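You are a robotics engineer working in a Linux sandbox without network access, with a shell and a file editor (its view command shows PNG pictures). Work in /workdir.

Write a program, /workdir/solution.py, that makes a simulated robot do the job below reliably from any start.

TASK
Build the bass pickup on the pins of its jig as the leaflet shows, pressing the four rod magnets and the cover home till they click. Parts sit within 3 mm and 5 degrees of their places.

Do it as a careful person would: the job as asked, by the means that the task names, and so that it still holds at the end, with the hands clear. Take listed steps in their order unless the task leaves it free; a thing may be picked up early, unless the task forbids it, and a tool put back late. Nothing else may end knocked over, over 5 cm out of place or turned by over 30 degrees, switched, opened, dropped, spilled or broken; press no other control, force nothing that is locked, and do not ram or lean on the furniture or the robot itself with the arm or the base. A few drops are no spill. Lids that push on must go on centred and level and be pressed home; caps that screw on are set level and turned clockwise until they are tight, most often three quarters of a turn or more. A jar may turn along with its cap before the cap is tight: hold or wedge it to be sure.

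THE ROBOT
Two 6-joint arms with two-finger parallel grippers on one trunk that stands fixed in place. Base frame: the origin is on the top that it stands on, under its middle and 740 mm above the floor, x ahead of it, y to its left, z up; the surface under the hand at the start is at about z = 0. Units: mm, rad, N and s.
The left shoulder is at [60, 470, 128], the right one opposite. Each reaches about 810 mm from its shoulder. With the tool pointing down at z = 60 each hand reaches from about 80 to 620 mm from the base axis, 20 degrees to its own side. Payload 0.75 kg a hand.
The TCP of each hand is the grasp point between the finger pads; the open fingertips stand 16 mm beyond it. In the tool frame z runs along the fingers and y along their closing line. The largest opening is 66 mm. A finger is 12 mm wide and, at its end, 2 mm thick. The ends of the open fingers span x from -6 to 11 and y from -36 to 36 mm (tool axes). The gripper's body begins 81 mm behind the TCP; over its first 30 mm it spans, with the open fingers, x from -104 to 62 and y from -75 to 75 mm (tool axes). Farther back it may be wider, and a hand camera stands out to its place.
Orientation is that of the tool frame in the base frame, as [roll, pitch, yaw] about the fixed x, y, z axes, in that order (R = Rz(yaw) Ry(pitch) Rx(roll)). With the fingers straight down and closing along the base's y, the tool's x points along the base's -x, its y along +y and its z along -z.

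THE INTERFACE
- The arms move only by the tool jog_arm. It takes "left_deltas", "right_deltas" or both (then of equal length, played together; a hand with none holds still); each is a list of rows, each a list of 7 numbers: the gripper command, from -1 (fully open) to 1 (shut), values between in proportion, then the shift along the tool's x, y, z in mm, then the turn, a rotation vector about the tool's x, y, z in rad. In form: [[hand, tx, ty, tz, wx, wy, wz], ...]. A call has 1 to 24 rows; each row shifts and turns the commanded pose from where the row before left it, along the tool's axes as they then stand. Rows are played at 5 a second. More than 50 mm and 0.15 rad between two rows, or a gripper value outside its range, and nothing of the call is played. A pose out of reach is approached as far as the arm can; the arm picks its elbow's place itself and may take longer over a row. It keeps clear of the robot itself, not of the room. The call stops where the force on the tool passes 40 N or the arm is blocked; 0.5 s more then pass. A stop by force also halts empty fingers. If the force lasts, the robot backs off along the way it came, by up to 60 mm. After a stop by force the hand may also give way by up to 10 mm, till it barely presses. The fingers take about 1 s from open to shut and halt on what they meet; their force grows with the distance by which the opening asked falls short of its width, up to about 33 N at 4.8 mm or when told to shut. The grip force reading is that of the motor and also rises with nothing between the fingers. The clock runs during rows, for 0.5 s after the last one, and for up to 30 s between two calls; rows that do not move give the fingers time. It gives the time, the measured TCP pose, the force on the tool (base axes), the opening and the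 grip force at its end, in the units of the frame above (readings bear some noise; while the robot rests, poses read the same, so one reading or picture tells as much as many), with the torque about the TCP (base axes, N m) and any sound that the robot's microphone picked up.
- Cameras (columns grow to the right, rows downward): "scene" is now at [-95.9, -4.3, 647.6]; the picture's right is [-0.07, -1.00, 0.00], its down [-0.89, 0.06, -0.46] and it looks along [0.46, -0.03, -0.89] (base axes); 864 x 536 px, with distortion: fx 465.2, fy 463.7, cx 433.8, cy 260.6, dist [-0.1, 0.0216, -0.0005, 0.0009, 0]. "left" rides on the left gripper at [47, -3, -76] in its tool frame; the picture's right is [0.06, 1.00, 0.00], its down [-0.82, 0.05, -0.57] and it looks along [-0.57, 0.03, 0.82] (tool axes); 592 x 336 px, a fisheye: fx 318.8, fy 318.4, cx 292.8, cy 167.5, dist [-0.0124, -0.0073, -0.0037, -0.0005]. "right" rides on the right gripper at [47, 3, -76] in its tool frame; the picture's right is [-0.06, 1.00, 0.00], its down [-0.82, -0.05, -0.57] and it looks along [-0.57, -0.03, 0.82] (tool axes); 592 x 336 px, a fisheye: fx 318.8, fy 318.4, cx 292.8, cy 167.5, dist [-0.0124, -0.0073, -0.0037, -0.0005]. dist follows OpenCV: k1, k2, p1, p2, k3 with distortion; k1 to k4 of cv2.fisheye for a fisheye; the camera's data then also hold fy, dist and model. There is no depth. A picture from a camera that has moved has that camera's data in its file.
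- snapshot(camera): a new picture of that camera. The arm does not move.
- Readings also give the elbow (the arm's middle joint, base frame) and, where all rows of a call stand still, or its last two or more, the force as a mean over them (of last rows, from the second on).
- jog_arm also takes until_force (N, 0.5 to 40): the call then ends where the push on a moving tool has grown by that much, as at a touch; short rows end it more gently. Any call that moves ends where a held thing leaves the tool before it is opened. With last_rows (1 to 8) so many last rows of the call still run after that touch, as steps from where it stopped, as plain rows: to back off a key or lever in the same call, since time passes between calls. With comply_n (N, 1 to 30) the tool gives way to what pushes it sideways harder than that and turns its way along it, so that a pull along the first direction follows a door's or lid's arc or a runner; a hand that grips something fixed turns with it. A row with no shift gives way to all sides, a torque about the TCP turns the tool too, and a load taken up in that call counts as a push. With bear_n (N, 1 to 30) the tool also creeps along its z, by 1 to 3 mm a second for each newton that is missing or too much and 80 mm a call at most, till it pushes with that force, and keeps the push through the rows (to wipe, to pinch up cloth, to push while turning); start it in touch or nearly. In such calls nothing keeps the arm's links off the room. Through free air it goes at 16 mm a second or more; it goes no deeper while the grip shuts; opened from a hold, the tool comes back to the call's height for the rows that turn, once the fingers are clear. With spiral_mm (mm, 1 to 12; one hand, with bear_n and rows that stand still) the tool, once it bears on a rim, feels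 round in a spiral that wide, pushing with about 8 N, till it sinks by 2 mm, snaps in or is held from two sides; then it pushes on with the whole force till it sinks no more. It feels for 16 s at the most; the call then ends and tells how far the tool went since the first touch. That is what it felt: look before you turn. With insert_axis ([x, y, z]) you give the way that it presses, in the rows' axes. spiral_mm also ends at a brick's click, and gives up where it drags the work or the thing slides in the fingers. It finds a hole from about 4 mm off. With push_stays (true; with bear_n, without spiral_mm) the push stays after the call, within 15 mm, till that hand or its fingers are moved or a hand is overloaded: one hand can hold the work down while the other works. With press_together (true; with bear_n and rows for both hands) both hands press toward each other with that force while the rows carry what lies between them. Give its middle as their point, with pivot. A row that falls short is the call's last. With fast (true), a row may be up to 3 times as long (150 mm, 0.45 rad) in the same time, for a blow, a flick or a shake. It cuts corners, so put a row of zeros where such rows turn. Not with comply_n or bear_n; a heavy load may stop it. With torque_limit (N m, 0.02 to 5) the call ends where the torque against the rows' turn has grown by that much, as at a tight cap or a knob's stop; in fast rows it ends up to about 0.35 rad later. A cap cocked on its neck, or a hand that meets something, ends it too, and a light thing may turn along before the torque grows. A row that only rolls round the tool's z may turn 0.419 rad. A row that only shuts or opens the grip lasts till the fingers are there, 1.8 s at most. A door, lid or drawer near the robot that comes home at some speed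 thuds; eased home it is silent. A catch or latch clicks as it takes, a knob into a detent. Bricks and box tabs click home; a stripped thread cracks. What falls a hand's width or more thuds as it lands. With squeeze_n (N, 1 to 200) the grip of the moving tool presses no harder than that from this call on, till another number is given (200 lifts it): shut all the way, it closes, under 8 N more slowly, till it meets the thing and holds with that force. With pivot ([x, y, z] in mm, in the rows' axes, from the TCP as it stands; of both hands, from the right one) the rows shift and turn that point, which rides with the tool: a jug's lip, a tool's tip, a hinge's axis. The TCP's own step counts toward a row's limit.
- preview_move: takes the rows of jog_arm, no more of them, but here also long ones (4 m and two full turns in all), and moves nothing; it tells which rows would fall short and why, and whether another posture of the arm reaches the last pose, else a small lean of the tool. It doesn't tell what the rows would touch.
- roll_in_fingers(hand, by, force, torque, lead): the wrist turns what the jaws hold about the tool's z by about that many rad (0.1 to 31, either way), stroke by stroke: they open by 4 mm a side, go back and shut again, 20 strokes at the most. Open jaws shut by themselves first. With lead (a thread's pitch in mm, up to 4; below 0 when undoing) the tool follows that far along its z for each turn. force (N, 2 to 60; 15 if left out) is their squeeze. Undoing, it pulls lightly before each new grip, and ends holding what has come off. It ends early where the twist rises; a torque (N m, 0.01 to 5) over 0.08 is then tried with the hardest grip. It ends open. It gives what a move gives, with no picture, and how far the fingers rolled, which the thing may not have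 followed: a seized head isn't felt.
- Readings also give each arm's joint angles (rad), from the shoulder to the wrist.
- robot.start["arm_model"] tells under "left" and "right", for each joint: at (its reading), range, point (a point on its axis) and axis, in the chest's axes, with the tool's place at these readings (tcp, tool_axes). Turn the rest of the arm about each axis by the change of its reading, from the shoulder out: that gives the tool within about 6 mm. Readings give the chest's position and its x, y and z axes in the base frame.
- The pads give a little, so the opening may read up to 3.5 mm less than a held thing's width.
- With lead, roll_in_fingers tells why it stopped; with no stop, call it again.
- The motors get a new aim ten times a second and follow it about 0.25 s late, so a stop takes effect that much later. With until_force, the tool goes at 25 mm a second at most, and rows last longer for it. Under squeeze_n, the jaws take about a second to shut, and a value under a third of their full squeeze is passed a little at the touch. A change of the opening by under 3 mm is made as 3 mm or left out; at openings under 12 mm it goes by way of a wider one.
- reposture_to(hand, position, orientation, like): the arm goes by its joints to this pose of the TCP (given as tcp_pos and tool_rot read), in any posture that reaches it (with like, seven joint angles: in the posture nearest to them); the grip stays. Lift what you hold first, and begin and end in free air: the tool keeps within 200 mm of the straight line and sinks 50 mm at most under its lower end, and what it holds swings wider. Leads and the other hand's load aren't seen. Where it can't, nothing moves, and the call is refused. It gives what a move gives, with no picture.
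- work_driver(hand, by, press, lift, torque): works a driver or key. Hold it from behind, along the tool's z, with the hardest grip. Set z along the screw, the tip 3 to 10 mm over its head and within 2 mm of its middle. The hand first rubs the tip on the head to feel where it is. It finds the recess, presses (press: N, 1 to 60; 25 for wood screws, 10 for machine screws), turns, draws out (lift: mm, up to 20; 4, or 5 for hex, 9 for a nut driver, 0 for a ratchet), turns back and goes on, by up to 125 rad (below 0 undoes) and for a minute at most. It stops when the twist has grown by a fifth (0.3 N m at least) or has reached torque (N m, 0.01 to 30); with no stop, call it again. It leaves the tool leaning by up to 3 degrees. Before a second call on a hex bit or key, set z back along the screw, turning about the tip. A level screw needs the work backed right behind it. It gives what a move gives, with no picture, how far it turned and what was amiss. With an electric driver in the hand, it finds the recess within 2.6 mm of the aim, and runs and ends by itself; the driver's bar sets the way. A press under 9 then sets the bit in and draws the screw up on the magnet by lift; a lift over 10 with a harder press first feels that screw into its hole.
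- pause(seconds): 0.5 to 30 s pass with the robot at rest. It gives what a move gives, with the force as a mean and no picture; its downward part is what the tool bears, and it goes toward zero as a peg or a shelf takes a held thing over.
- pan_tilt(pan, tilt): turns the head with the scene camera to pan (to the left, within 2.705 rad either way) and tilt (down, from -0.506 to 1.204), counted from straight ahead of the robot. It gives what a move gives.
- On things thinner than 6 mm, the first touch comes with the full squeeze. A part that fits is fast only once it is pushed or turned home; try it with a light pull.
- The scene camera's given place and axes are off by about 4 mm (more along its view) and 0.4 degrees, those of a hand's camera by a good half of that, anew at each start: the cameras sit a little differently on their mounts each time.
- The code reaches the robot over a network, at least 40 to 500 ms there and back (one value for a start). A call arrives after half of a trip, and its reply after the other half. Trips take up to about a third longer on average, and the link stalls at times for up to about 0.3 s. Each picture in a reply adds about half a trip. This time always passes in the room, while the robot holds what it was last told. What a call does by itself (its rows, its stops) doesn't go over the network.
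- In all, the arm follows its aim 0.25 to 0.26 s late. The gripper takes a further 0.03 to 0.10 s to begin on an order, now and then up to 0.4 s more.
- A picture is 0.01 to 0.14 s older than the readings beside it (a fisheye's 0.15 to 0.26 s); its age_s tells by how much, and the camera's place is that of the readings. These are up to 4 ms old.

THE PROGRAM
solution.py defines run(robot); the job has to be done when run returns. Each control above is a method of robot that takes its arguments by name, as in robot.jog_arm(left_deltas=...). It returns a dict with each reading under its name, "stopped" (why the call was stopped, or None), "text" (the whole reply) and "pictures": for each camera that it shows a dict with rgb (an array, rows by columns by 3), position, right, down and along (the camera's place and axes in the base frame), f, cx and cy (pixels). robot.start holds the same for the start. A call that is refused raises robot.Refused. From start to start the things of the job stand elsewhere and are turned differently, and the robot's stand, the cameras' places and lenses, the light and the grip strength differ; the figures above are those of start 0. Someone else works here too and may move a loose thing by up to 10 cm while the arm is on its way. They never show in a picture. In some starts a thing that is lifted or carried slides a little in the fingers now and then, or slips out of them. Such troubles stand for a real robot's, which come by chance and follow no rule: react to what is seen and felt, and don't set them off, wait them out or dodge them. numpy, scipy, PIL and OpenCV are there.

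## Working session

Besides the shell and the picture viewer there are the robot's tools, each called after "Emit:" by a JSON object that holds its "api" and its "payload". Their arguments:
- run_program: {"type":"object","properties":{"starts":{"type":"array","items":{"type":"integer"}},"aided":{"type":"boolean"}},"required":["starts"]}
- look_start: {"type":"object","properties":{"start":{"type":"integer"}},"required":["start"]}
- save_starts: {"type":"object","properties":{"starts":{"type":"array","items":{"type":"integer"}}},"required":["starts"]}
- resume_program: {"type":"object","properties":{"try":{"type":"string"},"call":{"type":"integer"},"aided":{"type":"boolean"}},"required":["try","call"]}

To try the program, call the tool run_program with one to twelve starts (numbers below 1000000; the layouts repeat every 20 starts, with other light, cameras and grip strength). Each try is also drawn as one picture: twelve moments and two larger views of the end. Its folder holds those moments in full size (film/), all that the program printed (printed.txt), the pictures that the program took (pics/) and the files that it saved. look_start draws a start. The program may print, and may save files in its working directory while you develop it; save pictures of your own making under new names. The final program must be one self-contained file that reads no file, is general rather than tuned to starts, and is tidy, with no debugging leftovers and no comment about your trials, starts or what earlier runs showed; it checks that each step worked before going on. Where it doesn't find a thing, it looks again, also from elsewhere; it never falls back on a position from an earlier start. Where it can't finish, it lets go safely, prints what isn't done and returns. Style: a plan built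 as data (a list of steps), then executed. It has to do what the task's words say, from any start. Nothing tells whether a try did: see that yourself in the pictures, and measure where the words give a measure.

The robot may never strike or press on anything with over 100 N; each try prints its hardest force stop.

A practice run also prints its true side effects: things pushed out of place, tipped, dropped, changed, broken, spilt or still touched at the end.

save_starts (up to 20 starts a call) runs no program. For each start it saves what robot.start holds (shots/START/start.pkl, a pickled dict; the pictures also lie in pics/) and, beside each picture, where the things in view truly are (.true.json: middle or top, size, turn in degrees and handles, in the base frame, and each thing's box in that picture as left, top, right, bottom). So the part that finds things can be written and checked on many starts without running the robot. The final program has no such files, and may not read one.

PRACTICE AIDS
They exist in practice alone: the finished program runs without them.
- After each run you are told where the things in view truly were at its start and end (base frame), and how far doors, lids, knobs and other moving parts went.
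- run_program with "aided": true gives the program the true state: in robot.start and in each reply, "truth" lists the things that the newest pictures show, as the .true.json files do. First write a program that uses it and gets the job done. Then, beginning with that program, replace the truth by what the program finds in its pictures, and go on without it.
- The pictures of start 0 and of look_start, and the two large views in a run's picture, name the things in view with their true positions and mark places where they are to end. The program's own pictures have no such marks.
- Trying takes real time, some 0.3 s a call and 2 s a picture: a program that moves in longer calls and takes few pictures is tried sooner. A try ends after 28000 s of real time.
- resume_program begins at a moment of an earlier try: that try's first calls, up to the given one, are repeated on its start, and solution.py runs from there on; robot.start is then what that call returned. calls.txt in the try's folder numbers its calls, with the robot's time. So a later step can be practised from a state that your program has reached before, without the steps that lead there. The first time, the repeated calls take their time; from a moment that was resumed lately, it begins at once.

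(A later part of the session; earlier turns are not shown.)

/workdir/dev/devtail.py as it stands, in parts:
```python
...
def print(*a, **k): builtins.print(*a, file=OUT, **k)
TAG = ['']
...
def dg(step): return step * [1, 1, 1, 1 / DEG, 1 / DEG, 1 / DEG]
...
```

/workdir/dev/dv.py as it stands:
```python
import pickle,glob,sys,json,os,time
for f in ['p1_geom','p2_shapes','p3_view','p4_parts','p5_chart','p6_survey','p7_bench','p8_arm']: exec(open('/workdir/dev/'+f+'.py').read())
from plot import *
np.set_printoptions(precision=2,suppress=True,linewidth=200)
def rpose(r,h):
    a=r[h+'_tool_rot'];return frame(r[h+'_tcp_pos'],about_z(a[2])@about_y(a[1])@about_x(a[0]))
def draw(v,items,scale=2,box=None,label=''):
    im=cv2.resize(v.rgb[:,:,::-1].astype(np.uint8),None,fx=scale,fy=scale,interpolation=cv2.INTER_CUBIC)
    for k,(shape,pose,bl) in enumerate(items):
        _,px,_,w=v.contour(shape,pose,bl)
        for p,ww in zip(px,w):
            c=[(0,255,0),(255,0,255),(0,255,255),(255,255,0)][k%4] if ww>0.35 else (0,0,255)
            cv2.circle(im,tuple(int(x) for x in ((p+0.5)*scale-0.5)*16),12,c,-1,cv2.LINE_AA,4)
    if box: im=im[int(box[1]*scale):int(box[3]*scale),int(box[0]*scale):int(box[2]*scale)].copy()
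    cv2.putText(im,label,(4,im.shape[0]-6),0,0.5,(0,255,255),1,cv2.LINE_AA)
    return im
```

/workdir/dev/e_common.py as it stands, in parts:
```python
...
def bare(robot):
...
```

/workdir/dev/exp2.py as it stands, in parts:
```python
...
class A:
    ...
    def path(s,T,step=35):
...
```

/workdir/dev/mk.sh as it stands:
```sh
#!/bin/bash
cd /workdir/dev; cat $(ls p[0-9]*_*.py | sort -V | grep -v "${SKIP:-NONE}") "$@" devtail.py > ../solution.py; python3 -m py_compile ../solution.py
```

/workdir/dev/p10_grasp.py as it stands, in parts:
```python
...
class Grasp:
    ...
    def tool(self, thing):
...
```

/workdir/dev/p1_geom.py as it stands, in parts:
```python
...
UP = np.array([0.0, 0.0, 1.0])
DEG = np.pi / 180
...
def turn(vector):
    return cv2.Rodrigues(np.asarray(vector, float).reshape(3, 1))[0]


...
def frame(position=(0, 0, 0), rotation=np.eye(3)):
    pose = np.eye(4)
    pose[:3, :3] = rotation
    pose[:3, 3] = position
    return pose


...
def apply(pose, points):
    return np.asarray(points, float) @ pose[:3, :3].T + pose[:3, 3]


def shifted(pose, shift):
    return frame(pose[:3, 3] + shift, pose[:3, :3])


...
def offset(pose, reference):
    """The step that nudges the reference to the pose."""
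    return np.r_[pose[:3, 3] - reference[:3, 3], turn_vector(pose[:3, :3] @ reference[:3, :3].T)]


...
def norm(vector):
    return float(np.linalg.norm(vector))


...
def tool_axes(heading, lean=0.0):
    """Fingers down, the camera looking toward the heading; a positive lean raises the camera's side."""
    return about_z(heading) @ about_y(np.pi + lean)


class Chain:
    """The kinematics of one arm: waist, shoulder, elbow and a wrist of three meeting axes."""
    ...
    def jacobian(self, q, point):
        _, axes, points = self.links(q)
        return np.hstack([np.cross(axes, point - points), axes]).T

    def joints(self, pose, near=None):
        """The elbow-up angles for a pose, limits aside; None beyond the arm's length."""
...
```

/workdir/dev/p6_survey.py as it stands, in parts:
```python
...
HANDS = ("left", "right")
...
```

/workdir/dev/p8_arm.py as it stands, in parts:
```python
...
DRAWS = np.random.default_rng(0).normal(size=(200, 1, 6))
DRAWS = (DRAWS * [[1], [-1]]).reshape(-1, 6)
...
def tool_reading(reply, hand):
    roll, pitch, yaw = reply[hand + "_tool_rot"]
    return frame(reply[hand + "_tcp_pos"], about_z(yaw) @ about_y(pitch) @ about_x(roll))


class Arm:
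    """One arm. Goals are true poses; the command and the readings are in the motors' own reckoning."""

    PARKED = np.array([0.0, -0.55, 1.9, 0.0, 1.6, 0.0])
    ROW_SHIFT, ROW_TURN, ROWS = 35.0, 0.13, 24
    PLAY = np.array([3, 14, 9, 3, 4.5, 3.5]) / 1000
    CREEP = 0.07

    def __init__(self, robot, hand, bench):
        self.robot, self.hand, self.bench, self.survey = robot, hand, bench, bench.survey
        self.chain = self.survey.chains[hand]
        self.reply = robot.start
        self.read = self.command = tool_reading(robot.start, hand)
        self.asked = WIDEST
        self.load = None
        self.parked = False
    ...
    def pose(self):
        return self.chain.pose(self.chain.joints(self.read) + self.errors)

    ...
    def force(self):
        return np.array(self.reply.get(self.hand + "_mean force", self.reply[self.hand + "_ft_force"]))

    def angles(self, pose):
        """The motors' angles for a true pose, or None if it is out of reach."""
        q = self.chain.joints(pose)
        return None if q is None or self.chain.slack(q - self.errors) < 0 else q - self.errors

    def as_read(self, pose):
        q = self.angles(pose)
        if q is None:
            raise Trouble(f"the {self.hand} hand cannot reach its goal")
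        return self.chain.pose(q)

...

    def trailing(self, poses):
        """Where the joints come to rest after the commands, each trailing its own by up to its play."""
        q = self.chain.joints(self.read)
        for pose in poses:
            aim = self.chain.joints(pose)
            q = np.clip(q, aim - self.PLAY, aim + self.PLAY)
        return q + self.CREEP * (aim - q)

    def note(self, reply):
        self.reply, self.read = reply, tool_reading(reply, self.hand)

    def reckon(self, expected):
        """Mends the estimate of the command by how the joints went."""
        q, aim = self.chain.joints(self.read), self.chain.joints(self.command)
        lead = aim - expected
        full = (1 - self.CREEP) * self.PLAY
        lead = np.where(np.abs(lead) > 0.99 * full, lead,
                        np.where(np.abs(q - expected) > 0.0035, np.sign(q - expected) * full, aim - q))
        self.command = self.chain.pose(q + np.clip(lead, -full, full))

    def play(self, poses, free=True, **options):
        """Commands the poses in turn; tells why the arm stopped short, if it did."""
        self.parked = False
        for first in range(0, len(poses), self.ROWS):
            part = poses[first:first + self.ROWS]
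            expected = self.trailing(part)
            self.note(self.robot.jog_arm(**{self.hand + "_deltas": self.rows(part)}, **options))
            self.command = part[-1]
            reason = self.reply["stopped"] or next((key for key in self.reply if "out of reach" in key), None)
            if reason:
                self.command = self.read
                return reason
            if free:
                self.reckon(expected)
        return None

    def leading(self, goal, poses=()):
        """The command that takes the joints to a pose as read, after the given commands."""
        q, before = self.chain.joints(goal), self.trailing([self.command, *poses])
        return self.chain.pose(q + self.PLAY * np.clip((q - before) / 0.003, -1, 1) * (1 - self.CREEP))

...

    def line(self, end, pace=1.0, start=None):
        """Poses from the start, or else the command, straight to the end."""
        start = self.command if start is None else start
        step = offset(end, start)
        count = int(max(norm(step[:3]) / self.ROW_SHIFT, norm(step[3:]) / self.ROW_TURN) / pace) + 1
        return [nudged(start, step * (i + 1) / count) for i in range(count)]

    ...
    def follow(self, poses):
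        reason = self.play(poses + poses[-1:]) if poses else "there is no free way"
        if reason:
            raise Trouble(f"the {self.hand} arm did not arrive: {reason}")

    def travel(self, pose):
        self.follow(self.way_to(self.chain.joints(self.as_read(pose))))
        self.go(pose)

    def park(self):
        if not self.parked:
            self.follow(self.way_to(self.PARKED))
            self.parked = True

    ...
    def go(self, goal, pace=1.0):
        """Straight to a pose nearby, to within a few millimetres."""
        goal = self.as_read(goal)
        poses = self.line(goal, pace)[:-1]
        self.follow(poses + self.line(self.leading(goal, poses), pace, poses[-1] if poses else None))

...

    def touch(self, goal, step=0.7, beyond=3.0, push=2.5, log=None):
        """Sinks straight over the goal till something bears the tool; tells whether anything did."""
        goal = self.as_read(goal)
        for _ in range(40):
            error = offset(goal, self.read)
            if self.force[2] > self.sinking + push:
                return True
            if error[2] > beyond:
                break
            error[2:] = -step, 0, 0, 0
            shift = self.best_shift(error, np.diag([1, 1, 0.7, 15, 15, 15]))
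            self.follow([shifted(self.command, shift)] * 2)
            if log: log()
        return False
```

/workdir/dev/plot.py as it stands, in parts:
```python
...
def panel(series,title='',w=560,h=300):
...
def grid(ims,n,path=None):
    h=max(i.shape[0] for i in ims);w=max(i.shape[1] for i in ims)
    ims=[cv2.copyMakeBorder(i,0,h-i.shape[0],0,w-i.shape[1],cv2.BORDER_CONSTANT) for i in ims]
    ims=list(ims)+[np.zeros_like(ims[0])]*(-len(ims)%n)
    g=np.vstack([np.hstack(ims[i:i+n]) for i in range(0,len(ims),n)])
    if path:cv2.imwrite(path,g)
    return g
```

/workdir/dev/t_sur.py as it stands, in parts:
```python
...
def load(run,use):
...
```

```bash
cd /workdir/dev; cat > e_joint.py <<'E'
def run(robot):
    arms = bare(robot)
    arm = arms['right']; arm.asked = 0
    T = frame([340, -20, 120], tool_axes(100 * DEG, 0))
    arm.travel(T)
    def row(*w): robot.jog_arm(right_deltas=[[1, 0, 0, 0, *w], [1, 0, 0, 0, 0, 0, 0]])
    for i in range(25): row(0, 0, 0.001)
    for i in range(25): row(0, 0, -0.001)
    for i in range(6): row(0, 0, 0.01); row(0, 0, -0.01)
    for i in range(6): row(0, 0, 1e-5)
    for i in range(20): row(0.001, 0, 0)
    for i in range(20): row(0, 0.001, 0)
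E
./mk.sh e_common.py e_joint.py; cat > t15.py <<'E'
exec(open('dv.py').read())
D=pickle.load(open(sorted(glob.glob('/workdir/runs/'+sys.argv[1]))[-1]+'/log.pkl','rb'));L=D['log'];st=D['start'];h='right'
ch=Chain(st['arm_model'][h],np.array(st['chest position']))
cmd=rpose(st,h);out=[]
K=np.array([100,95,160,15,50,8.])
for e in L:
    r=e['r']
    if e['name']=='jog_arm' and h+'_deltas' in e['kw']:
        for w in e['kw'][h+'_deltas']: cmd=cmd@frame(w[1:4],turn(w[4:7]))
    if e['n']>=7 and h+'_tcp_pos' in r:
        rd=rpose(r,h);q=ch.joints(rd);qc=ch.joints(cmd)
        J=ch.jacobian(q,rd[:3,3]-ch.hand*rd[:3,2]);F=np.array(r.get(h+'_mean force',r[h+'_ft_force']));tau=-J.T@np.r_[F/1000,0,0,0]-J.T@np.r_[0,0,0,r[h+'_wrist_torque']]
        out.append(np.r_[e['n'],(q+tau/K-qc)*1000])
out=np.array(out)
if __name__=='__main__':
  for k in range(0,len(out),25):
    print('n',out[k,0])
    for j in (2,3,4,5,6): print('  j%d'%j,' '.join('%3.0f'%x for x in out[k:k+25,j]))
E
```

```text
(no output)
```

Emit:
{"api": "run_program", "payload": {"starts": [118], "aided": true}}

```text
start 118: the program ran to its end; ended at 126 s after 115 calls; force stops 0; side effects: none; picture: runs/023_start118/film.png
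truly, at the start (base frame, mm): long bobbin plate middle [231.0, 178.0, 17.0], turned -77.0 degrees; copper coil middle [392.0, -301.0, 6.0], turned 19.0 degrees; short bobbin plate middle [309.0, 195.0, 17.0], turned -77.0 degrees; rod magnet middle [167.0, -288.0, 5.0], turned 17.0 degrees; rod magnet middle [379.0, -204.0, 5.0], turned 147.0 degrees; rod magnet middle [442.0, -249.0, 5.0], turned -87.0 degrees; rod magnet middle [210.0, -76.0, 5.0], turned 118.0 degrees; oval pickup cover middle [254.0, -360.0, 8.0], turned -4.0 degrees; ribbed parts board middle [270.0, 186.0, 8.0], turned -77.0 degrees; magnet rack middle [250.0, -240.0, 7.0], turned -90.0 degrees; leaflet middle [592.0, -9.0, 133.0], turned -89.0 degrees
truly, at the end (base frame, mm): long bobbin plate middle [231.0, 178.0, 17.0], turned -77.0 degrees; copper coil middle [392.0, -301.0, 6.0], turned 19.0 degrees; short bobbin plate middle [309.0, 195.0, 17.0], turned -77.0 degrees; rod magnet middle [167.0, -288.0, 5.0], turned 17.0 degrees; rod magnet middle [379.0, -204.0, 5.0], turned 147.0 degrees; rod magnet middle [442.0, -249.0, 5.0], turned -87.0 degrees; rod magnet middle [210.0, -76.0, 5.0], turned 118.0 degrees; oval pickup cover middle [254.0, -360.0, 8.0], turned -4.0 degrees; leaflet middle [592.0, -9.0, 133.0], turned -89.0 degrees; ribbed parts board middle [270.0, 186.0, 8.0], turned -77.0 degrees; magnet rack middle [250.0, -240.0, 7.0], turned -90.0 degrees
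```

```bash
cd /workdir/dev; python3 t15.py '023*'
```

```text
n 7.0
  j2  -3   4  -8 -10   1  -6  -6   5   2   2   2   2  -0  -1   1  -1  -2  -0   2  -1   2   2   4  -5   6
  j3  14  16  15  14  16  12  11  10   4   5   6   8   6   6   6   6   5   4   5   5   9   8   7   3  -0
  j4   0  -1   2  -2  -0   0   1   2   0   1  -1   1   4   3   4   5   4  -7  -5  -3  -4  -4  -7  -6   2
  j5 -12 -10 -12 -12 -11  -7  -8  -3  -2  -2  -3  -5  -4  -4  -4  -4  -4  -6  -7  -6  -8  -8  -5  -6   2
  j6   2  -2   0   2 -14  -3  -5  -2  -3 -11  -9  -4   2 -10   0  -7  -4   4   3  -2  -1  -7  -4  -5  -3
n 32.0
  j2   9   6   4   3   4   8   6   7   1   9   7   5  11   5   5  11   7  11  10  18   6  11  14  10   2
  j3  -0   1  11   7   3   5   3   2   1   3  -3  -3  -2  -3  -3  -3  -5  -8  -8  -6 -10  -9  -9  -5  -0
  j4   0   2   3  -6  -6  -6  -7  -7  -5  -5  -5  -6  -6  -8  -7  -7  -7   0   2   4   2   2   1   3  -9
  j5   2  -0  -7  -4  -2  -2  -2  -2  -2  -2   4   4   4   4   4   5   6   8   9   9   9   9   9   6  -2
  j6  -0   0   6   5   4   4   4   7   2   7  -2   4   3   6   8   6   8  -2  -4  -1   2  -3   6   3   1
n 57.0
  j2   1   2   5  16   2   8   5  -3   8  11  10   4  10   9   8  10   7   6   8  14  12   8   8  10   2
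  j3  -4  -4  -2  -5  -3 -12  -9  -1  -2  -7  -9 -12  -7  -7  -7  -7  -8  -7  -7  -6 -11  -8  -7  -8   2
  j4  -7   3  -5   0  -8  -0  -9   3  -6   4  -8 -11   0  -2   1   1  -4  -0  -2  -1   1  -3  -5  -1  -1
  j5   2   4   1   9   2  10   7  -5  -0   8   7   8   8   7   7   6   5   5   7   7  10   3   2   2  -2
  j6  -1  -4   1  -1  -2  -2   1   0   1   1   2   7  -3  -1   6   1   1  -0   5   2   3   5   9  -0  -2
n 82.0
  j2   6   6   5   2  12  14  11   2   6   2   6   3  -1  -2   2   2  -4  -7   2  -2   4   6  -3   4  10
  j3  -4  -3  -4  -6  -5  -6  -8  -2  -2  -4  -2  -5   3   5   7   9   6   8  11  10  -2   1   0   3  -3
  j4   0   0  -1   1  -9  -9  -6   0   0   3   6   5  -9  -7  -5  -5  -3  -5  -3  -6  -1  -3  -1   1  -2
  j5   4   1   3   3   6   7   8  -2  -1  -0   1   2  -8  -6  -7  -9  -8 -10 -11 -11   2  -2  -3  -2   6
  j6   2  -7   0   3   0   1   1   2  -1  -1   5  -0   3   3   2  -5   8  -1   3   5   3   3   3  -1   0
n 107.0
  j2  11   1   3   6   1   2   0   2   6
  j3  -1   1  -1  -1  -1   4   4  -3  -2
  j4  -6  -3  -5  -1  -3   0   2  -1  -1
  j5   4   2   2   3   1  -2  -4   6   5
  j6   1   1   6   2  -4  -5  -2   3  -5
```

```bash
cd /workdir/dev; ls ../runs | tr '\n' ' '; cat plot.py | head -30; cat > t16.py <<'E'
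exec(open('dv.py').read())
def series(path,h):
    D=pickle.load(open(path+'/log.pkl','rb'));L=D['log'];st=D['start']
    ch=Chain(st['arm_model'][h],np.array(st['chest position']))
    cmd=rpose(st,h);out=[];q0=None
    for e in L:
        r=e['r']
        if h+'_tcp_pos' not in r or e['name']=='preview_move': continue
        rd=rpose(r,h);q=ch.joints(rd)
        if e['name']=='jog_arm' and h+'_deltas' in e['kw']:
            rows=np.array(e['kw'][h+'_deltas'])
            for w in rows: cmd=cmd@frame(w[1:4],turn(w[4:7]))
            J=ch.jacobian(q,rd[:3,3]-ch.hand*rd[:3,2]);F=np.array(r.get(h+'_mean force',r[h+'_ft_force']));tau=-J.T@np.r_[F/1000,0,0,0]-J.T@np.r_[0,0,0,r[h+'_wrist_torque']]
            if q0 is not None and ch.joints(cmd) is not None: out.append(dict(n=e['n'],tag=e['tag'],q=q,dq=q-q0,tau=tau,u=ch.joints(cmd)-q,rows=rows,pure=np.abs(rows[:,4:]).max()<1e-7,F=F,time=r['time'],dt=r['time']-t0,pose=rd))
        if r.get('stopped') and e['name']=='jog_arm': cmd=rd
        q0=q;t0=r['time']
    return out
if __name__=='__main__':
  for p in sorted(glob.glob('/workdir/runs/009*'))[:10]+glob.glob('/workdir/runs/021*'):
    for h in HANDS:
        if not os.path.exists(p+'/log.pkl'): continue
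        S=series(p,h);s=''
        for j in range(6):
            for sg in (1,-1):
                v=[e['tau'][j] for e in S if sg*e['dq'][j]>0.03 and abs(e['F'][2])<8]
                s+=' %5.2f'%np.percentile(v,50+25*sg) if len(v)>1 else '   .  '
            s+=' |'
        print(p[-8:],h[0],len(S),s)
E
python3 t16.py
```

```text
002_start17 003_start0 004_start0 005_start0 006_start0 007_start0 008_start0 008_start2 009_start10 009_start11 009_start4 010_start100 010_start101 010_start102 010_start103 010_start104 010_start105 010_start106 010_start107 010_start108 010_start109 011_start110 011_start111 011_start112 011_start113 011_start114 011_start115 011_start116 011_start117 011_start118 011_start119 012_start102 013_start118 014_start118 015_start118 016_start118 017_start101 017_start118 018_start102 018_start118 019_start118 020_start118 021_start118 022_start118 023_start118 import cv2,numpy as np
COL=[(200,0,0),(0,0,220),(0,150,0),(0,150,200),(180,0,180),(120,120,0),(0,0,0)]
def panel(series,title='',w=560,h=300):
    im=np.full((h,w,3),255,np.uint8)
    xs=np.concatenate([np.asarray(s[0],float) for s in series]);ys=np.concatenate([np.asarray(s[1],float) for s in series])
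    x0,x1,y0,y1=xs.min(),xs.max()+1e-9,ys.min(),ys.max()+1e-9
    f=lambda x,y:(int(40+(x-x0)/(x1-x0)*(w-50)),int(h-20-(y-y0)/(y1-y0)*(h-40)))
    def ticks(a,b):
        s=10**np.floor(np.log10((b-a)/3));s*=[1,2,5][int(np.searchsorted([8,16],(b-a)/s))]
        return np.arange(np.ceil(a/s)*s,b,s)
    for t in ticks(y0,y1):
        cv2.line(im,f(x0,t),f(x1,t),(220,220,220));cv2.putText(im,'%g'%round(t,4),(2,f(x0,t)[1]+4),0,0.35,(0,0,0))
    for t in ticks(x0,x1):
        cv2.line(im,f(t,y0),f(t,y1),(220,220,220));cv2.putText(im,'%g'%round(t,4),(f(t,y0)[0]-8,h-5),0,0.35,(0,0,0))
    for k,s in enumerate(series):
        p=[f(x,y) for x,y in zip(s[0],s[1])]
        if len(s)<3:
            for a,b in zip(p,p[1:]):cv2.line(im,a,b,COL[k%7],1,cv2.LINE_AA)
        for a in p:cv2.circle(im,a,2,COL[k%7],-1)
    cv2.putText(im,title,(45,14),0,0.45,(0,0,0))
    return im
def grid(ims,n,path=None):
    h=max(i.shape[0] for i in ims);w=max(i.shape[1] for i in ims)
    ims=[cv2.copyMakeBorder(i,0,h-i.shape[0],0,w-i.shape[1],cv2.BORDER_CONSTANT) for i in ims]
    ims=list(ims)+[np.zeros_like(ims[0])]*(-len(ims)%n)
    g=np.vstack([np.hstack(ims[i:i+n]) for i in range(0,len(ims),n)])
    if path:cv2.imwrite(path,g)
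    return gTraceback (most recent call last):
  File "/workdir/dev/t16.py", line 22, in <module>
    S=series(p,h);s=''
  File "/workdir/dev/t16.py", line 8, in series
    if h+'_tcp_pos' not in r or e['name']=='preview_move': continue
                                ~^^^^^^^^
KeyError: 'name'
```

```bash
cd /workdir/dev; sed -i "s#sorted(glob.glob('/workdir/runs/009\*'))\[:10\]+glob.glob('/workdir/runs/021\*')#sorted(glob.glob('/workdir/runs/01[2-9]*')+glob.glob('/workdir/runs/021*'))#" t16.py; python3 t16.py; cat > t17.py <<'E'
from t16 import *
S=[e for p in ('021_start118','018_start118','017_start118') for h in HANDS for e in series('/workdir/runs/'+p,h) if e['pure'] and len(e['rows'])<=4 and e['F'][2]<5]
T=[e for p in ('018_start102',) for h in HANDS for e in series('/workdir/runs/'+p,h) if e['pure'] and len(e['rows'])<=4 and e['F'][2]<5]
U=[e for p in ('017_start101',) for h in HANDS for e in series('/workdir/runs/'+p,h) if e['pure'] and len(e['rows'])<=4 and e['F'][2]<5]
print(len(S),len(T),len(U),np.median([e['dt'] for e in S]))
grid([panel([([e['tau'][j] for e in X],[np.clip(e['dq'][j]*1000,-12,12) for e in X],0) for X in (S,T,U) if X],'joint %d: dq (mrad) vs tau'%(j+1),460,340) for j in range(6)],3,'/workdir/v/a.png')
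E
python3 t17.py
```

```text
654 223 56 1.1999999999999886Traceback (most recent call last):
  File "/workdir/dev/t16.py", line 22, in <module>
    S=series(p,h);s=''
  File "/workdir/dev/t16.py", line 8, in series
    if h+'_tcp_pos' not in r or e['name']=='preview_move': continue
                                ~^^^^^^^^
KeyError: 'name'
```

View /workdir/v/a.png

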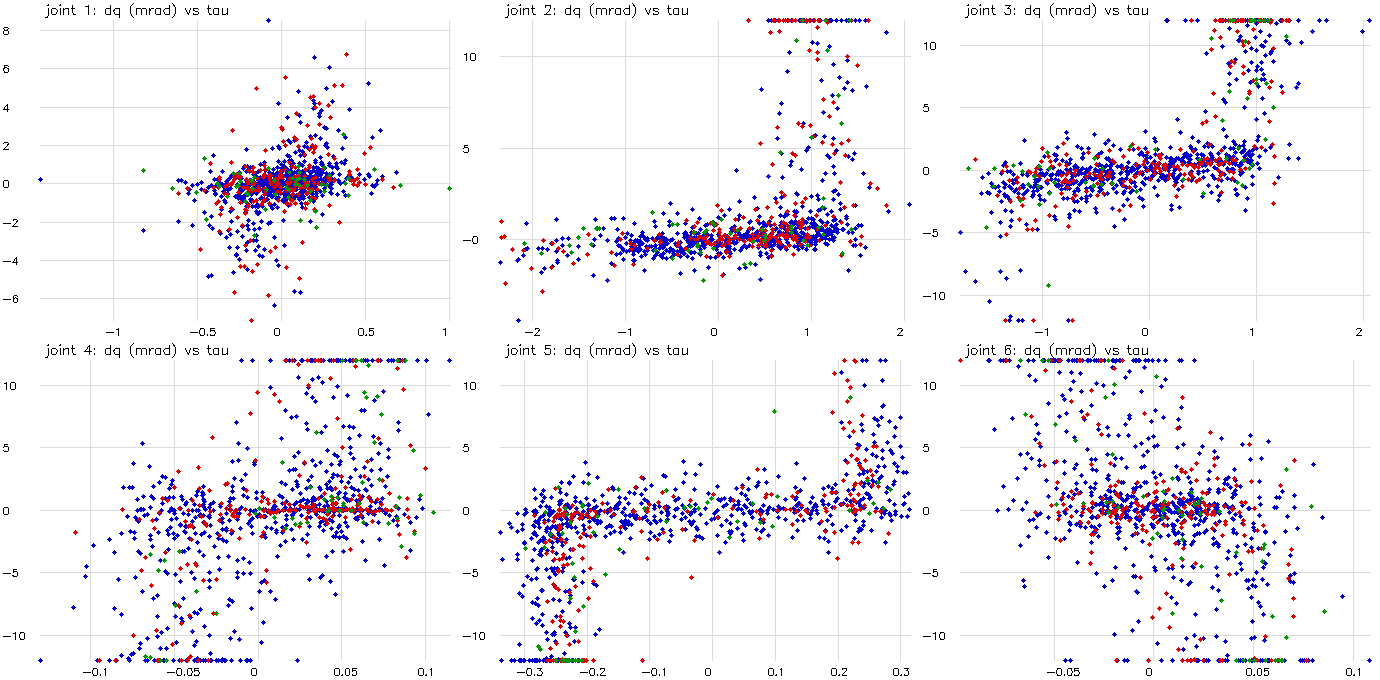

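```bash
cd /workdir/dev; cat > t18.py <<'E'
from t16 import *
R=[(p,h,series('/workdir/runs/'+p,h)) for p in ('021_start118','018_start118','017_start118','018_start102','017_start101','019_start118') for h in HANDS]
pickle.dump(R,open('series.pkl','wb'))
# gain per joint from runs of pure shifts
for p,h,S in R:
    X=[[] for j in range(6)];run=[]
    for e in S+[dict(pure=False)]:
        if e['pure'] and e['F'][2]<5: run.append(e)
        else:
            if len(run)>4:
                u=np.array([r['u'] for r in run]);t=np.array([r['tau'] for r in run])
                for j in range(6): X[j]+=list(zip(u[:,j]-u[:,j].mean(),t[:,j]-t[:,j].mean()))
            run=[]
    if len(X[0])>20:
        s=''
        for j in range(6):
            x=np.array(X[j]);k=x[:,0]@x[:,1]/(x[:,0]@x[:,0]);s+=' %5.0f(%.2f)'%(k,np.std(x[:,1]-k*x[:,0]))
        print(p,h[0],len(X[0]),s)
for p,h,S in R:
    s=''
    for j in range(5):
        for sg in (1,-1):
            v=[e['tau'][j] for e in S if sg*e['dq'][j]>0.004 and e['F'][2]<5 and e['pure']]
            s+=' %5.2f'%np.median(v) if len(v)>1 else '   .  '
        s+=' |'
    print(p,h[0],s)
E
python3 t18.py
```

```text
021_start118 r 376     50(0.13)    80(0.20)   131(0.33)     3(0.04)    45(0.09)    -3(0.04)
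018_start118 l 43     72(0.22)    78(0.19)   107(0.46)    -4(0.02)    41(0.10)     5(0.02)
018_start118 r 132     51(0.20)    63(0.24)   136(0.32)     8(0.03)    45(0.08)    -2(0.03)
017_start118 r 43     49(0.21)    91(0.29)   119(0.47)    10(0.04)    42(0.10)    -4(0.03)
018_start102 l 49     63(0.21)    49(0.26)   115(0.37)     4(0.02)    46(0.08)     5(0.02)
018_start102 r 147     53(0.18)    76(0.25)   121(0.29)     7(0.04)    38(0.10)    -3(0.03)
017_start101 r 46     44(0.28)    76(0.26)   102(0.35)    12(0.03)    39(0.09)    -7(0.03)
019_start118 r 27     39(0.25)   109(0.30)   149(0.47)     8(0.05)    45(0.13)    -4(0.04)
021_start118 l    .     .   |  1.08   .   |  0.93 -0.54 |   .     .   |  0.24 -0.23 |
021_start118 r   0.19   .   |  1.31   .   |  1.08 -1.30 |  0.05 -0.04 |  0.27 -0.26 |
018_start118 l   0.06 -0.42 |  0.74   .   |  0.69   .   |   .     .   |  0.24 -0.23 |
018_start118 r   0.28 -0.03 |  1.09   .   |  1.08 -1.66 |  0.04 -0.04 |  0.27 -0.28 |
017_start118 l    .     .   |   .     .   |   .     .   |   .     .   |   .     .   |
017_start118 r    .     .   |  1.20   .   |  0.94   .   |  0.06 -0.04 |  0.26 -0.28 |
018_start102 l   0.35 -0.06 |  0.89   .   |  0.85   .   |   .     .   |  0.22 -0.23 |
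018_start102 r   0.19 -0.18 |  1.01   .   |  0.87 -1.09 |  0.04 -0.04 |  0.23 -0.24 |
017_start101 l    .     .   |   .     .   |   .     .   |   .     .   |   .     .   |
017_start101 r    .     .   |  1.15   .   |  0.98 -1.23 |  0.07 -0.06 |  0.16 -0.23 |
019_start118 l    .     .   |  1.00   .   |  1.12   .   |   .     .   |   .   -0.24 |
019_start118 r    .   -0.20 |  1.25 -0.16 |  1.74 -1.15 |  0.04 -0.05 |   .   -0.25 |
```

```bash
cd /workdir/dev; cat > t19.py <<'E'
from t16 import *
R=pickle.load(open('series.pkl','rb'))
st=pickle.load(open('/workdir/runs/021_start118/log.pkl','rb'))['start']
ims=[]
runs=[]
for p,h,S in R:
    ch=Chain(st['arm_model'][h],np.array(st['chest position']));run=[]
    for e in S+[dict(pure=False)]:
        if e['pure'] and e['F'][2]<5: run.append(e)
        else:
            if len(run)>15:
                u=np.array([r['u'] for r in run]);t=np.array([r['tau'] for r in run]);c=np.array([ch.pose(r['q']+r['u'])[:3,3] for r in run])
                runs.append((c,t/[60,85,160,10,55,5]-u,run))
            run=[]
print(len(runs))
fr=np.arange(0.2,6,0.02)
for j in (2,4):
  P=[]
  for ax in range(3):
    P.append((fr,[sum(abs(((e[:,j]-e[:,j].mean())*np.exp(2j*np.pi*f*c[:,ax])).sum())**2/len(e) for c,e,_ in runs)*1e6/len(runs) for f in fr]))
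  ims.append(panel(P,'joint %d'%(j+1),680,260))
for k in (1,3):
    c,e,run=runs[k];n=np.arange(len(c))
    ims.append(panel([(n,1000*(e[:,j]-e[:,j].mean())) for j in (2,4)]+[(n,-5*(c[:,a]-c[:,a].mean())) for a in (0,1)],'resid j3 (blue) j5 (red), x y',680,300))
grid(ims,2,'/workdir/v/a.png')
E
python3 t19.py
```

```text
10
```

View /workdir/v/a.png

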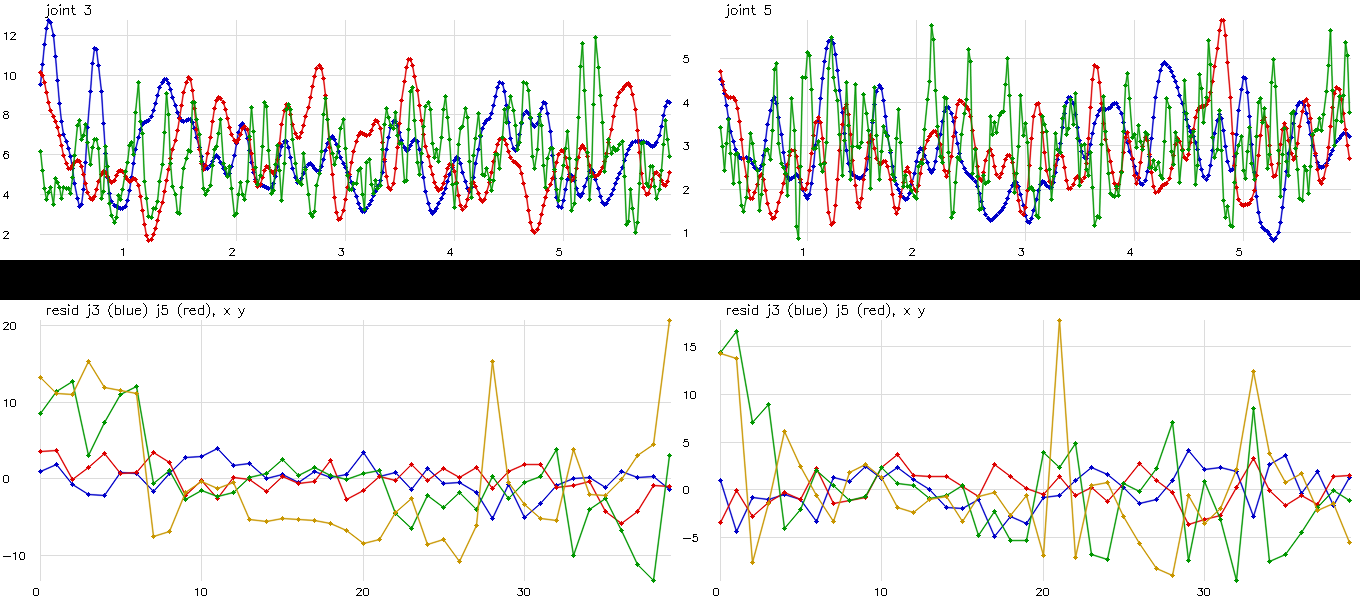

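```bash
cd /workdir/dev; cat > t20.py <<'E'
from t16 import *
from scipy.optimize import minimize
R=pickle.load(open('series.pkl','rb'))
st=pickle.load(open('/workdir/runs/021_start118/log.pkl','rb'))['start']
E=[]
for p,h,S in R:
    ch=Chain(st['arm_model'][h],np.array(st['chest position']))
    for a,e in zip(S,S[1:]):
        e['dc']=e['u']+e['dq']-a['u'];e['use']=e['pure'] and e['F'][2]<5 and a['F'][2]<5 and np.abs(e['dc']).max()<0.08 and e['tag']!='press' and len(e['rows'])<=4
        e['J']=ch.jacobian(e['q'],e['pose'][:3,3])[:3];E.append(e)
dc,dq,tau=[np.array([e[k] for e in E]) for k in ('dc','dq','tau')];use=np.array([e['use'] for e in E]);pure=np.array([e['pure'] for e in E]);J=np.array([e['J'] for e in E])
G=np.array([-1.3,-0.5,0,0.5,1.3])
def run(j,p):
    K,lo,hi,kap,al,sg=p;x=0;pred=np.zeros(len(E))
    for i in range(len(E)):
        l=x+dc[i,j]*1000+G*sg
        pred[i]=np.mean(l-(1-kap)*np.clip(l,-lo,hi))
        x=x+(dc[i,j]-dq[i,j])*1000
        x=x+(al if pure[i] else 1)*(tau[i,j]*K-x)
        if dq[i,j]*1000>3: x=hi
        if dq[i,j]*1000<-3: x=-lo
        x=min(max(x,-lo),hi)
    return pred
P0=[[12,3,3,.07,.3,1],[10,22,12,.03,.3,2],[6,8,6,.1,.4,2],[60,3,3,.07,.3,1],[18,5,5,.07,.6,1.5],[1,3,3,.07,.0,1]]
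preds=[]
for j in range(6):
    f=lambda p:np.mean(np.sqrt(1+(run(j,p)-dq[:,j]*1000)[use]**2))
    r=minimize(f,P0[j],method='Nelder-Mead',options=dict(maxfev=250))
    pr=run(j,r.x);preds.append(pr);print(j,r.x,'%.2f -> %.2f'%(f(P0[j]),r.fun),'rms %.2f'%np.std((pr-dq[:,j]*1000)[use]))
err=np.einsum('nij,nj->ni',J,np.array(preds).T/1000-dq)[use];print(use.sum(),np.sqrt((err**2).mean(0)),np.percentile(np.linalg.norm(err[:,:2],axis=1),[50,75,90]))
E
time python3 t20.py
```

```text
0 [7.14 2.98 2.99 0.09 0.3  0.03] 1.31 -> 1.30 rms 0.99
1 [12.09 24.42 14.74  0.02  0.24  1.37] 1.34 -> 1.33 rms 1.05
2 [7.73 9.1  7.02 0.05 0.22 1.78] 1.86 -> 1.79 rms 1.94
3 [26.48  2.38  3.06 -0.03  0.47  1.38] 2.69 -> 2.67 rms 3.40
4 [15.82  4.01  4.62 -0.01  0.39  1.52] 1.88 -> 1.85 rms 1.93
5 [ 7.09  2.81  2.77 -0.34  0.01 -2.61] 2.92 -> 2.88 rms 3.63
935 [0.4  0.37 0.55] [0.32 0.55 0.88]
real	0m17.732s
user	0m17.840s
sys	0m0.036s
```

```bash
cd /workdir/dev; cat > t21.py <<'E'
from t16 import *
R=pickle.load(open('series.pkl','rb'))
st=pickle.load(open('/workdir/runs/021_start118/log.pkl','rb'))['start']
Kinv=np.array([7,12,7.7,26,16,7])/1000
Y=[];B=[];T=[];JJ=[];RR=[]
for p,h,S in R:
    ch=Chain(st['arm_model'][h],np.array(st['chest position']))
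    for a,e in zip(S,S[1:]):
        dc=e['u']+e['dq']-a['u']
        if e['pure'] and e['F'][2]<5 and a['F'][2]<5 and np.abs(dc).max()<0.05 and len(e['rows'])<=4:
            Y.append((e['dq']+(e['tau']-a['tau'])*Kinv-dc)*1000);sh=e['rows'][:,1:4].sum(0);T.append(sh);B.append(e['pose'][:3,:3]@sh)
            JJ.append(np.linalg.inv(ch.jacobian(e['q'],e['pose'][:3,3]))[:,:3]*1000);RR.append(e['pose'][:3,:3])
Y,B,T,JJ,RR=map(np.array,(Y,B,T,JJ,RR));print(len(Y),Y.std(0),np.corrcoef(Y.T).round(2),sep='\n')
print('lag1',[round(np.corrcoef(Y[1:,j],Y[:-1,j])[0,1],2) for j in range(6)])
for g in (2,1,0.5,0.2):
    for name,d in (('base',np.round(B/g)*g-B),('tool',np.einsum('nij,nj->ni',RR,np.round(T/g)*g-T))):
        P=np.einsum('nij,nj->ni',JJ,d);print(g,name,[round(np.corrcoef(P[:,j],Y[:,j])[0,1],2) for j in (0,1,2,4)])
s=np.linalg.norm(B,axis=1)
for lo,hi in ((0,0.01),(0.01,0.3),(0.3,0.6),(0.6,1),(1,2),(2,9)):
    k=(s>=lo)&(s<hi);print(lo,hi,k.sum(),Y[k].std(0))
E
python3 t21.py
```

```text
948
[2.41 3.74 3.15 3.48 2.12 4.78]
[[ 1.   -0.02 -0.   -0.11 -0.08  0.24]
 [-0.02  1.   -0.04 -0.1   0.2   0.14]
 [-0.   -0.04  1.    0.16 -0.52 -0.05]
 [-0.11 -0.1   0.16  1.   -0.11 -0.81]
 [-0.08  0.2  -0.52 -0.11  1.    0.03]
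 [ 0.24  0.14 -0.05 -0.81  0.03  1.  ]]
lag1 [np.float64(-0.33), np.float64(-0.35), np.float64(-0.27), np.float64(-0.36), np.float64(-0.27), np.float64(-0.38)]
2 base [np.float64(0.08), np.float64(0.02), np.float64(-0.01), np.float64(-0.0)]
2 tool [np.float64(0.01), np.float64(-0.03), np.float64(0.01), np.float64(0.03)]
1 base [np.float64(0.02), np.float64(-0.0), np.float64(-0.02), np.float64(-0.04)]
1 tool [np.float64(-0.01), np.float64(0.0), np.float64(-0.03), np.float64(-0.03)]
0.5 base [np.float64(-0.0), np.float64(-0.02), np.float64(0.02), np.float64(-0.01)]
0.5 tool [np.float64(0.02), np.float64(-0.01), np.float64(0.0), np.float64(-0.04)]
0.2 base [np.float64(0.04), np.float64(-0.02), np.float64(0.07), np.float64(0.02)]
0.2 tool [np.float64(-0.02), np.float64(-0.06), np.float64(0.03), np.float64(-0.0)]
0 0.01 18 [1.77 3.89 3.11 1.27 2.04 1.59]
0.01 0.3 38 [1.22 2.55 2.01 2.38 1.29 1.9 ]
0.3 0.6 64 [1.95 3.49 2.8  2.6  1.73 2.8 ]
0.6 1 85 [1.61 3.08 2.52 3.88 1.73 4.13]
1 2 275 [2.09 3.4  3.13 3.82 2.07 4.92]
2 9 444 [2.83 4.11 3.35 3.42 2.3  5.24]
```

```bash
cd /workdir/dev; python3 - <<'E'
s=open('p8_arm.py').read()
s=s.replace('''    PLAY = np.array([3, 14, 9, 3, 4.5, 3.5]) / 1000
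    CREEP = 0.07
''','''    # A joint slides once its command leads it by more than its play, and creeps by a share of a smaller lead.
    PLAY = np.array([[-3, -24, -9, -2.7, -4.2, -2.8], [3, 14.5, 7, 2.7, 4.4, 2.8]]) / 1000
    CREEP = np.array([0.08, 0.025, 0.06, 0, 0, 0])
    LEAD_PER_TORQUE = np.array([7, 12, 7.7, 40, 16, 0]) / 1000
    LEAD_DOUBT = np.array([0.7, 1.4, 1.8, 1.2, 1.5, 1.0]) / 1000
    TORQUE_TRUST = {"shifted": np.array([0.3, 0.25, 0.25, 0.4, 0.4, 0]),
                    "turned": np.array([0.3, 0.5, 0.8, 0.6, 0.9, 0])}
''')
old=s[s.index("    def trailing("):s.index("    def line(")]
new='''    def trailing(self, poses):
        """Where the joints come to rest after the commands, each trailing its own by up to its play."""
        q = self.chain.joints(self.read)
        for pose in poses:
            aim = self.chain.joints(pose)
            q = aim - np.clip(aim - q, *self.PLAY)
        return q

    def note(self, reply):
        self.reply, self.read = reply, tool_reading(reply, self.hand)

    def reckon(self, before, expected, turned):
        """Mends the estimate of the command by how the joints went and by the torques that they read."""
        q, aim = self.chain.joints(self.read), self.chain.joints(self.command)
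        rates = self.chain.jacobian(q, apply(self.read, [0, 0, -self.chain.hand]))
        torques = -rates.T @ np.r_[self.force / 1000, self.reply[self.hand + "_wrist_torque"]]
        lead = aim - (expected if turned else q)
        lead += self.TORQUE_TRUST["turned" if turned else "shifted"] * (torques * self.LEAD_PER_TORQUE - lead)
        if not turned:
            lead += np.where(np.abs(q - before) > 0.003, np.sign(q - before), 0)
        self.command = self.chain.pose(q + np.clip(lead, *self.PLAY))

    def play(self, poses, free=True, **options):
        """Commands the poses in turn; tells why the arm stopped short, if it did."""
        self.parked = False
        for first in range(0, len(poses), self.ROWS):
            part = poses[first:first + self.ROWS]
            rows, before, expected = self.rows(part), self.chain.joints(self.read), self.trailing(part)
            self.note(self.robot.jog_arm(**{self.hand + "_deltas": rows}, **options))
            self.command = part[-1]
            reason = self.reply["stopped"] or next((key for key in self.reply if "out of reach" in key), None)
            if reason:
                self.command = self.read
                return reason
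            if free:
                self.reckon(before, expected, np.abs(rows)[:, 4:].max() > 1e-6)
        return None

    def leading(self, goal, poses=()):
        """The command that takes the joints to a pose as read, after the given commands."""
        q, before = self.chain.joints(goal), self.trailing([self.command, *poses])
        return self.chain.pose(q + np.clip(self.PLAY[1] * (q - before) / 0.003, *self.PLAY))

    def best_shift(self, wanted, weights):
        """The shift of the command that best brings about a small step of the tool, given the joints' play."""
        q = self.chain.joints(self.read)
        rates = self.chain.jacobian(q, self.read[:3, 3])
        joint_rates = np.linalg.inv(rates)[:, :3]
        shifts = np.linalg.inv(joint_rates[:3])
        leads = self.chain.joints(self.command) - q + DRAWS[:10] * self.LEAD_DOUBT
        best = joint_rates[:3] @ wanted[:3]
        for scatter in (0.015, 0.006, 0.002, 0.0007):
            trials = np.r_[best + scatter * DRAWS[:, :3] * [0.4, 1, 1], [best]]
            lead = leads + (trials @ (joint_rates @ shifts).T)[:, None]
            moves = lead - (1 - self.CREEP) * np.clip(lead, *self.PLAY)
            cost = (((moves @ rates.T - wanted) @ weights.T) ** 2).sum(axis=2).mean(axis=1)
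            best = trials[(cost + ((trials * 8) ** 2).sum(axis=1)).argmin()]
        return shifts @ best

'''
s=s.replace(old,new)
old=s[s.index("    def touch("):]
new='''    def bearing(self):
        """By how many N the upward force exceeds what the joints' friction alone could show."""
        rates = self.chain.jacobian(self.chain.joints(self.read), apply(self.read, [0, 0, -self.chain.hand]))
        sinking = np.linalg.solve(rates[:3, :3], -1000 * UP)
        return self.force[2] - (self.PLAY[:, :3] / self.LEAD_PER_TORQUE[:3] * sinking).max(axis=0).sum()

    def touch(self, goal, gate=2.0, aim=0.45, beyond=3.0, push=2.0, log=None):
        """Sinks onto the goal, passing the gate's height only within the aim; tells whether anything bore the tool."""
        goal, level = self.as_read(goal), np.inf
        for count in range(60):
            error = offset(goal, self.read)
            height, aside = -error[2], norm(error[:2])
            if self.bearing() > push:
                return True
            if height < -beyond:
                break
            level = min(level, height + 0.5) - 0.7
            if height > gate + 1:
                level = gate + 0.4 * (height - gate - 1)
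            elif height > gate - 1 and aside > aim * (1 + count / 25):
                level = gate
            error[2:] = max(level - height, -8), 0, 0, 0
            self.follow([shifted(self.command, self.best_shift(error, np.diag([1, 1, 0.6, 10, 10, 10])))] * 2)
            if log: log()
        return False
'''
s=s.replace(old,new)
open('p8_arm.py','w').write(s)
E
cat > e_ctl.py <<'E'
def run(robot):
    arms = bare(robot); rng = np.random.default_rng(int(abs(robot.start['left_tcp_pos'][0]) * 10))
    for hand, heading, lean in (('right', 270, 50), ('right', 90, 0), ('right', 240, -40), ('left', 270, 0), ('left', 90, 50)):
        arm = arms[hand]
        for a in arms.values():
            if a is not arm: a.park()
        for k in range(4):
            x, y = rng.uniform(260, 350), rng.uniform(-40, 40)
            T = frame([x, y, 90], tool_axes((heading + rng.uniform(-8, 8)) * DEG, lean * DEG))
            if arm.angles(T) is None: continue
            arm.asked = 0; TAG[0] = 'travel'
            try: arm.travel(shifted(T, 35 * UP))
            except Trouble: continue
            arm.go(shifted(T, 12 * UP)); TAG[0] = 'touch'; tr = []
            arm.touch(T, beyond=0.5, log=lambda: tr.append(np.r_[dg(offset(arm.pose, T)), arm.bearing()]))
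            tr = np.array(tr); low = tr[tr[:, 2] < 1.2]
            print(hand[0], heading, lean, 'n', len(tr), 'side', np.linalg.norm(low[:, :2], axis=1).round(1), 'z', low[:, 2].round(1), 'ang %.1f' % norm(tr[-1, 3:6]), 'bear %.1f' % tr[:, 6].max())
E
./mk.sh e_common.py e_ctl.py
```

```text
(no output)
```

Emit:
{"api": "run_program", "payload": {"starts": [118,102], "aided": true}}

```text
start 118: the program ran to its end; ended at 320 s after 255 calls; force stops 0; side effects: none; picture: runs/024_start118/film.png
truly, at the start (base frame, mm): long bobbin plate middle [231.0, 178.0, 17.0], turned -77.0 degrees; copper coil middle [392.0, -301.0, 6.0], turned 19.0 degrees; short bobbin plate middle [309.0, 195.0, 17.0], turned -77.0 degrees; rod magnet middle [167.0, -288.0, 5.0], turned 17.0 degrees; rod magnet middle [379.0, -204.0, 5.0], turned 147.0 degrees; rod magnet middle [442.0, -249.0, 5.0], turned -87.0 degrees; rod magnet middle [210.0, -76.0, 5.0], turned 118.0 degrees; oval pickup cover middle [254.0, -360.0, 8.0], turned -4.0 degrees; ribbed parts board middle [270.0, 186.0, 8.0], turned -77.0 degrees; magnet rack middle [250.0, -240.0, 7.0], turned -90.0 degrees; leaflet middle [592.0, -9.0, 133.0], turned -89.0 degrees
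truly, at the end (base frame, mm): long bobbin plate middle [231.0, 178.0, 17.0], turned -77.0 degrees; copper coil middle [392.0, -301.0, 6.0], turned 19.0 degrees; short bobbin plate middle [309.0, 195.0, 17.0], turned -77.0 degrees; rod magnet middle [167.0, -288.0, 5.0], turned 17.0 degrees; rod magnet middle [379.0, -204.0, 5.0], turned 147.0 degrees; rod magnet middle [442.0, -249.0, 5.0], turned -87.0 degrees; rod magnet middle [210.0, -76.0, 5.0], turned 118.0 degrees; oval pickup cover middle [254.0, -360.0, 8.0], turned -4.0 degrees; magnet rack middle [250.0, -240.0, 7.0], turned -90.0 degrees; ribbed parts board middle [270.0, 186.0, 8.0], turned -77.0 degrees; leaflet middle [592.0, -9.0, 133.0], turned -89.0 degrees

start 102: the program ran to its end; ended at 237 s after 205 calls; force stops 0; side effects: none; picture: runs/024_start102/film.png
truly, at the start (base frame, mm): long bobbin plate middle [306.0, 349.0, 17.0], turned -116.0 degrees; copper coil middle [464.0, 75.0, 6.0], turned -161.0 degrees; short bobbin plate middle [378.0, 314.0, 17.0], turned -116.0 degrees; rod magnet middle [173.0, 76.0, 5.0], turned 43.0 degrees; rod magnet middle [197.0, -41.0, 5.0], turned 16.0 degrees; rod magnet middle [209.0, 74.0, 5.0], turned -26.0 degrees; rod magnet middle [283.0, 64.0, 5.0], turned 39.0 degrees; oval pickup cover middle [406.0, -77.0, 8.0], turned 40.0 degrees; ribbed parts board middle [342.0, 332.0, 8.0], turned -116.0 degrees; magnet rack middle [300.0, -140.0, 7.0], turned -90.0 degrees
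truly, at the end (base frame, mm): long bobbin plate middle [306.0, 349.0, 17.0], turned -116.0 degrees; copper coil middle [464.0, 75.0, 6.0], turned -161.0 degrees; short bobbin plate middle [378.0, 314.0, 17.0], turned -116.0 degrees; rod magnet middle [173.0, 76.0, 5.0], turned 43.0 degrees; rod magnet middle [197.0, -41.0, 5.0], turned 16.0 degrees; rod magnet middle [209.0, 74.0, 5.0], turned -26.0 degrees; rod magnet middle [283.0, 64.0, 5.0], turned 39.0 degrees; oval pickup cover middle [406.0, -77.0, 8.0], turned 40.0 degrees; magnet rack middle [300.0, -140.0, 7.0], turned -90.0 degrees; leaflet middle [644.0, 51.0, 133.0], turned -86.0 degrees; ribbed parts board middle [342.0, 332.0, 8.0], turned -116.0 degrees
```

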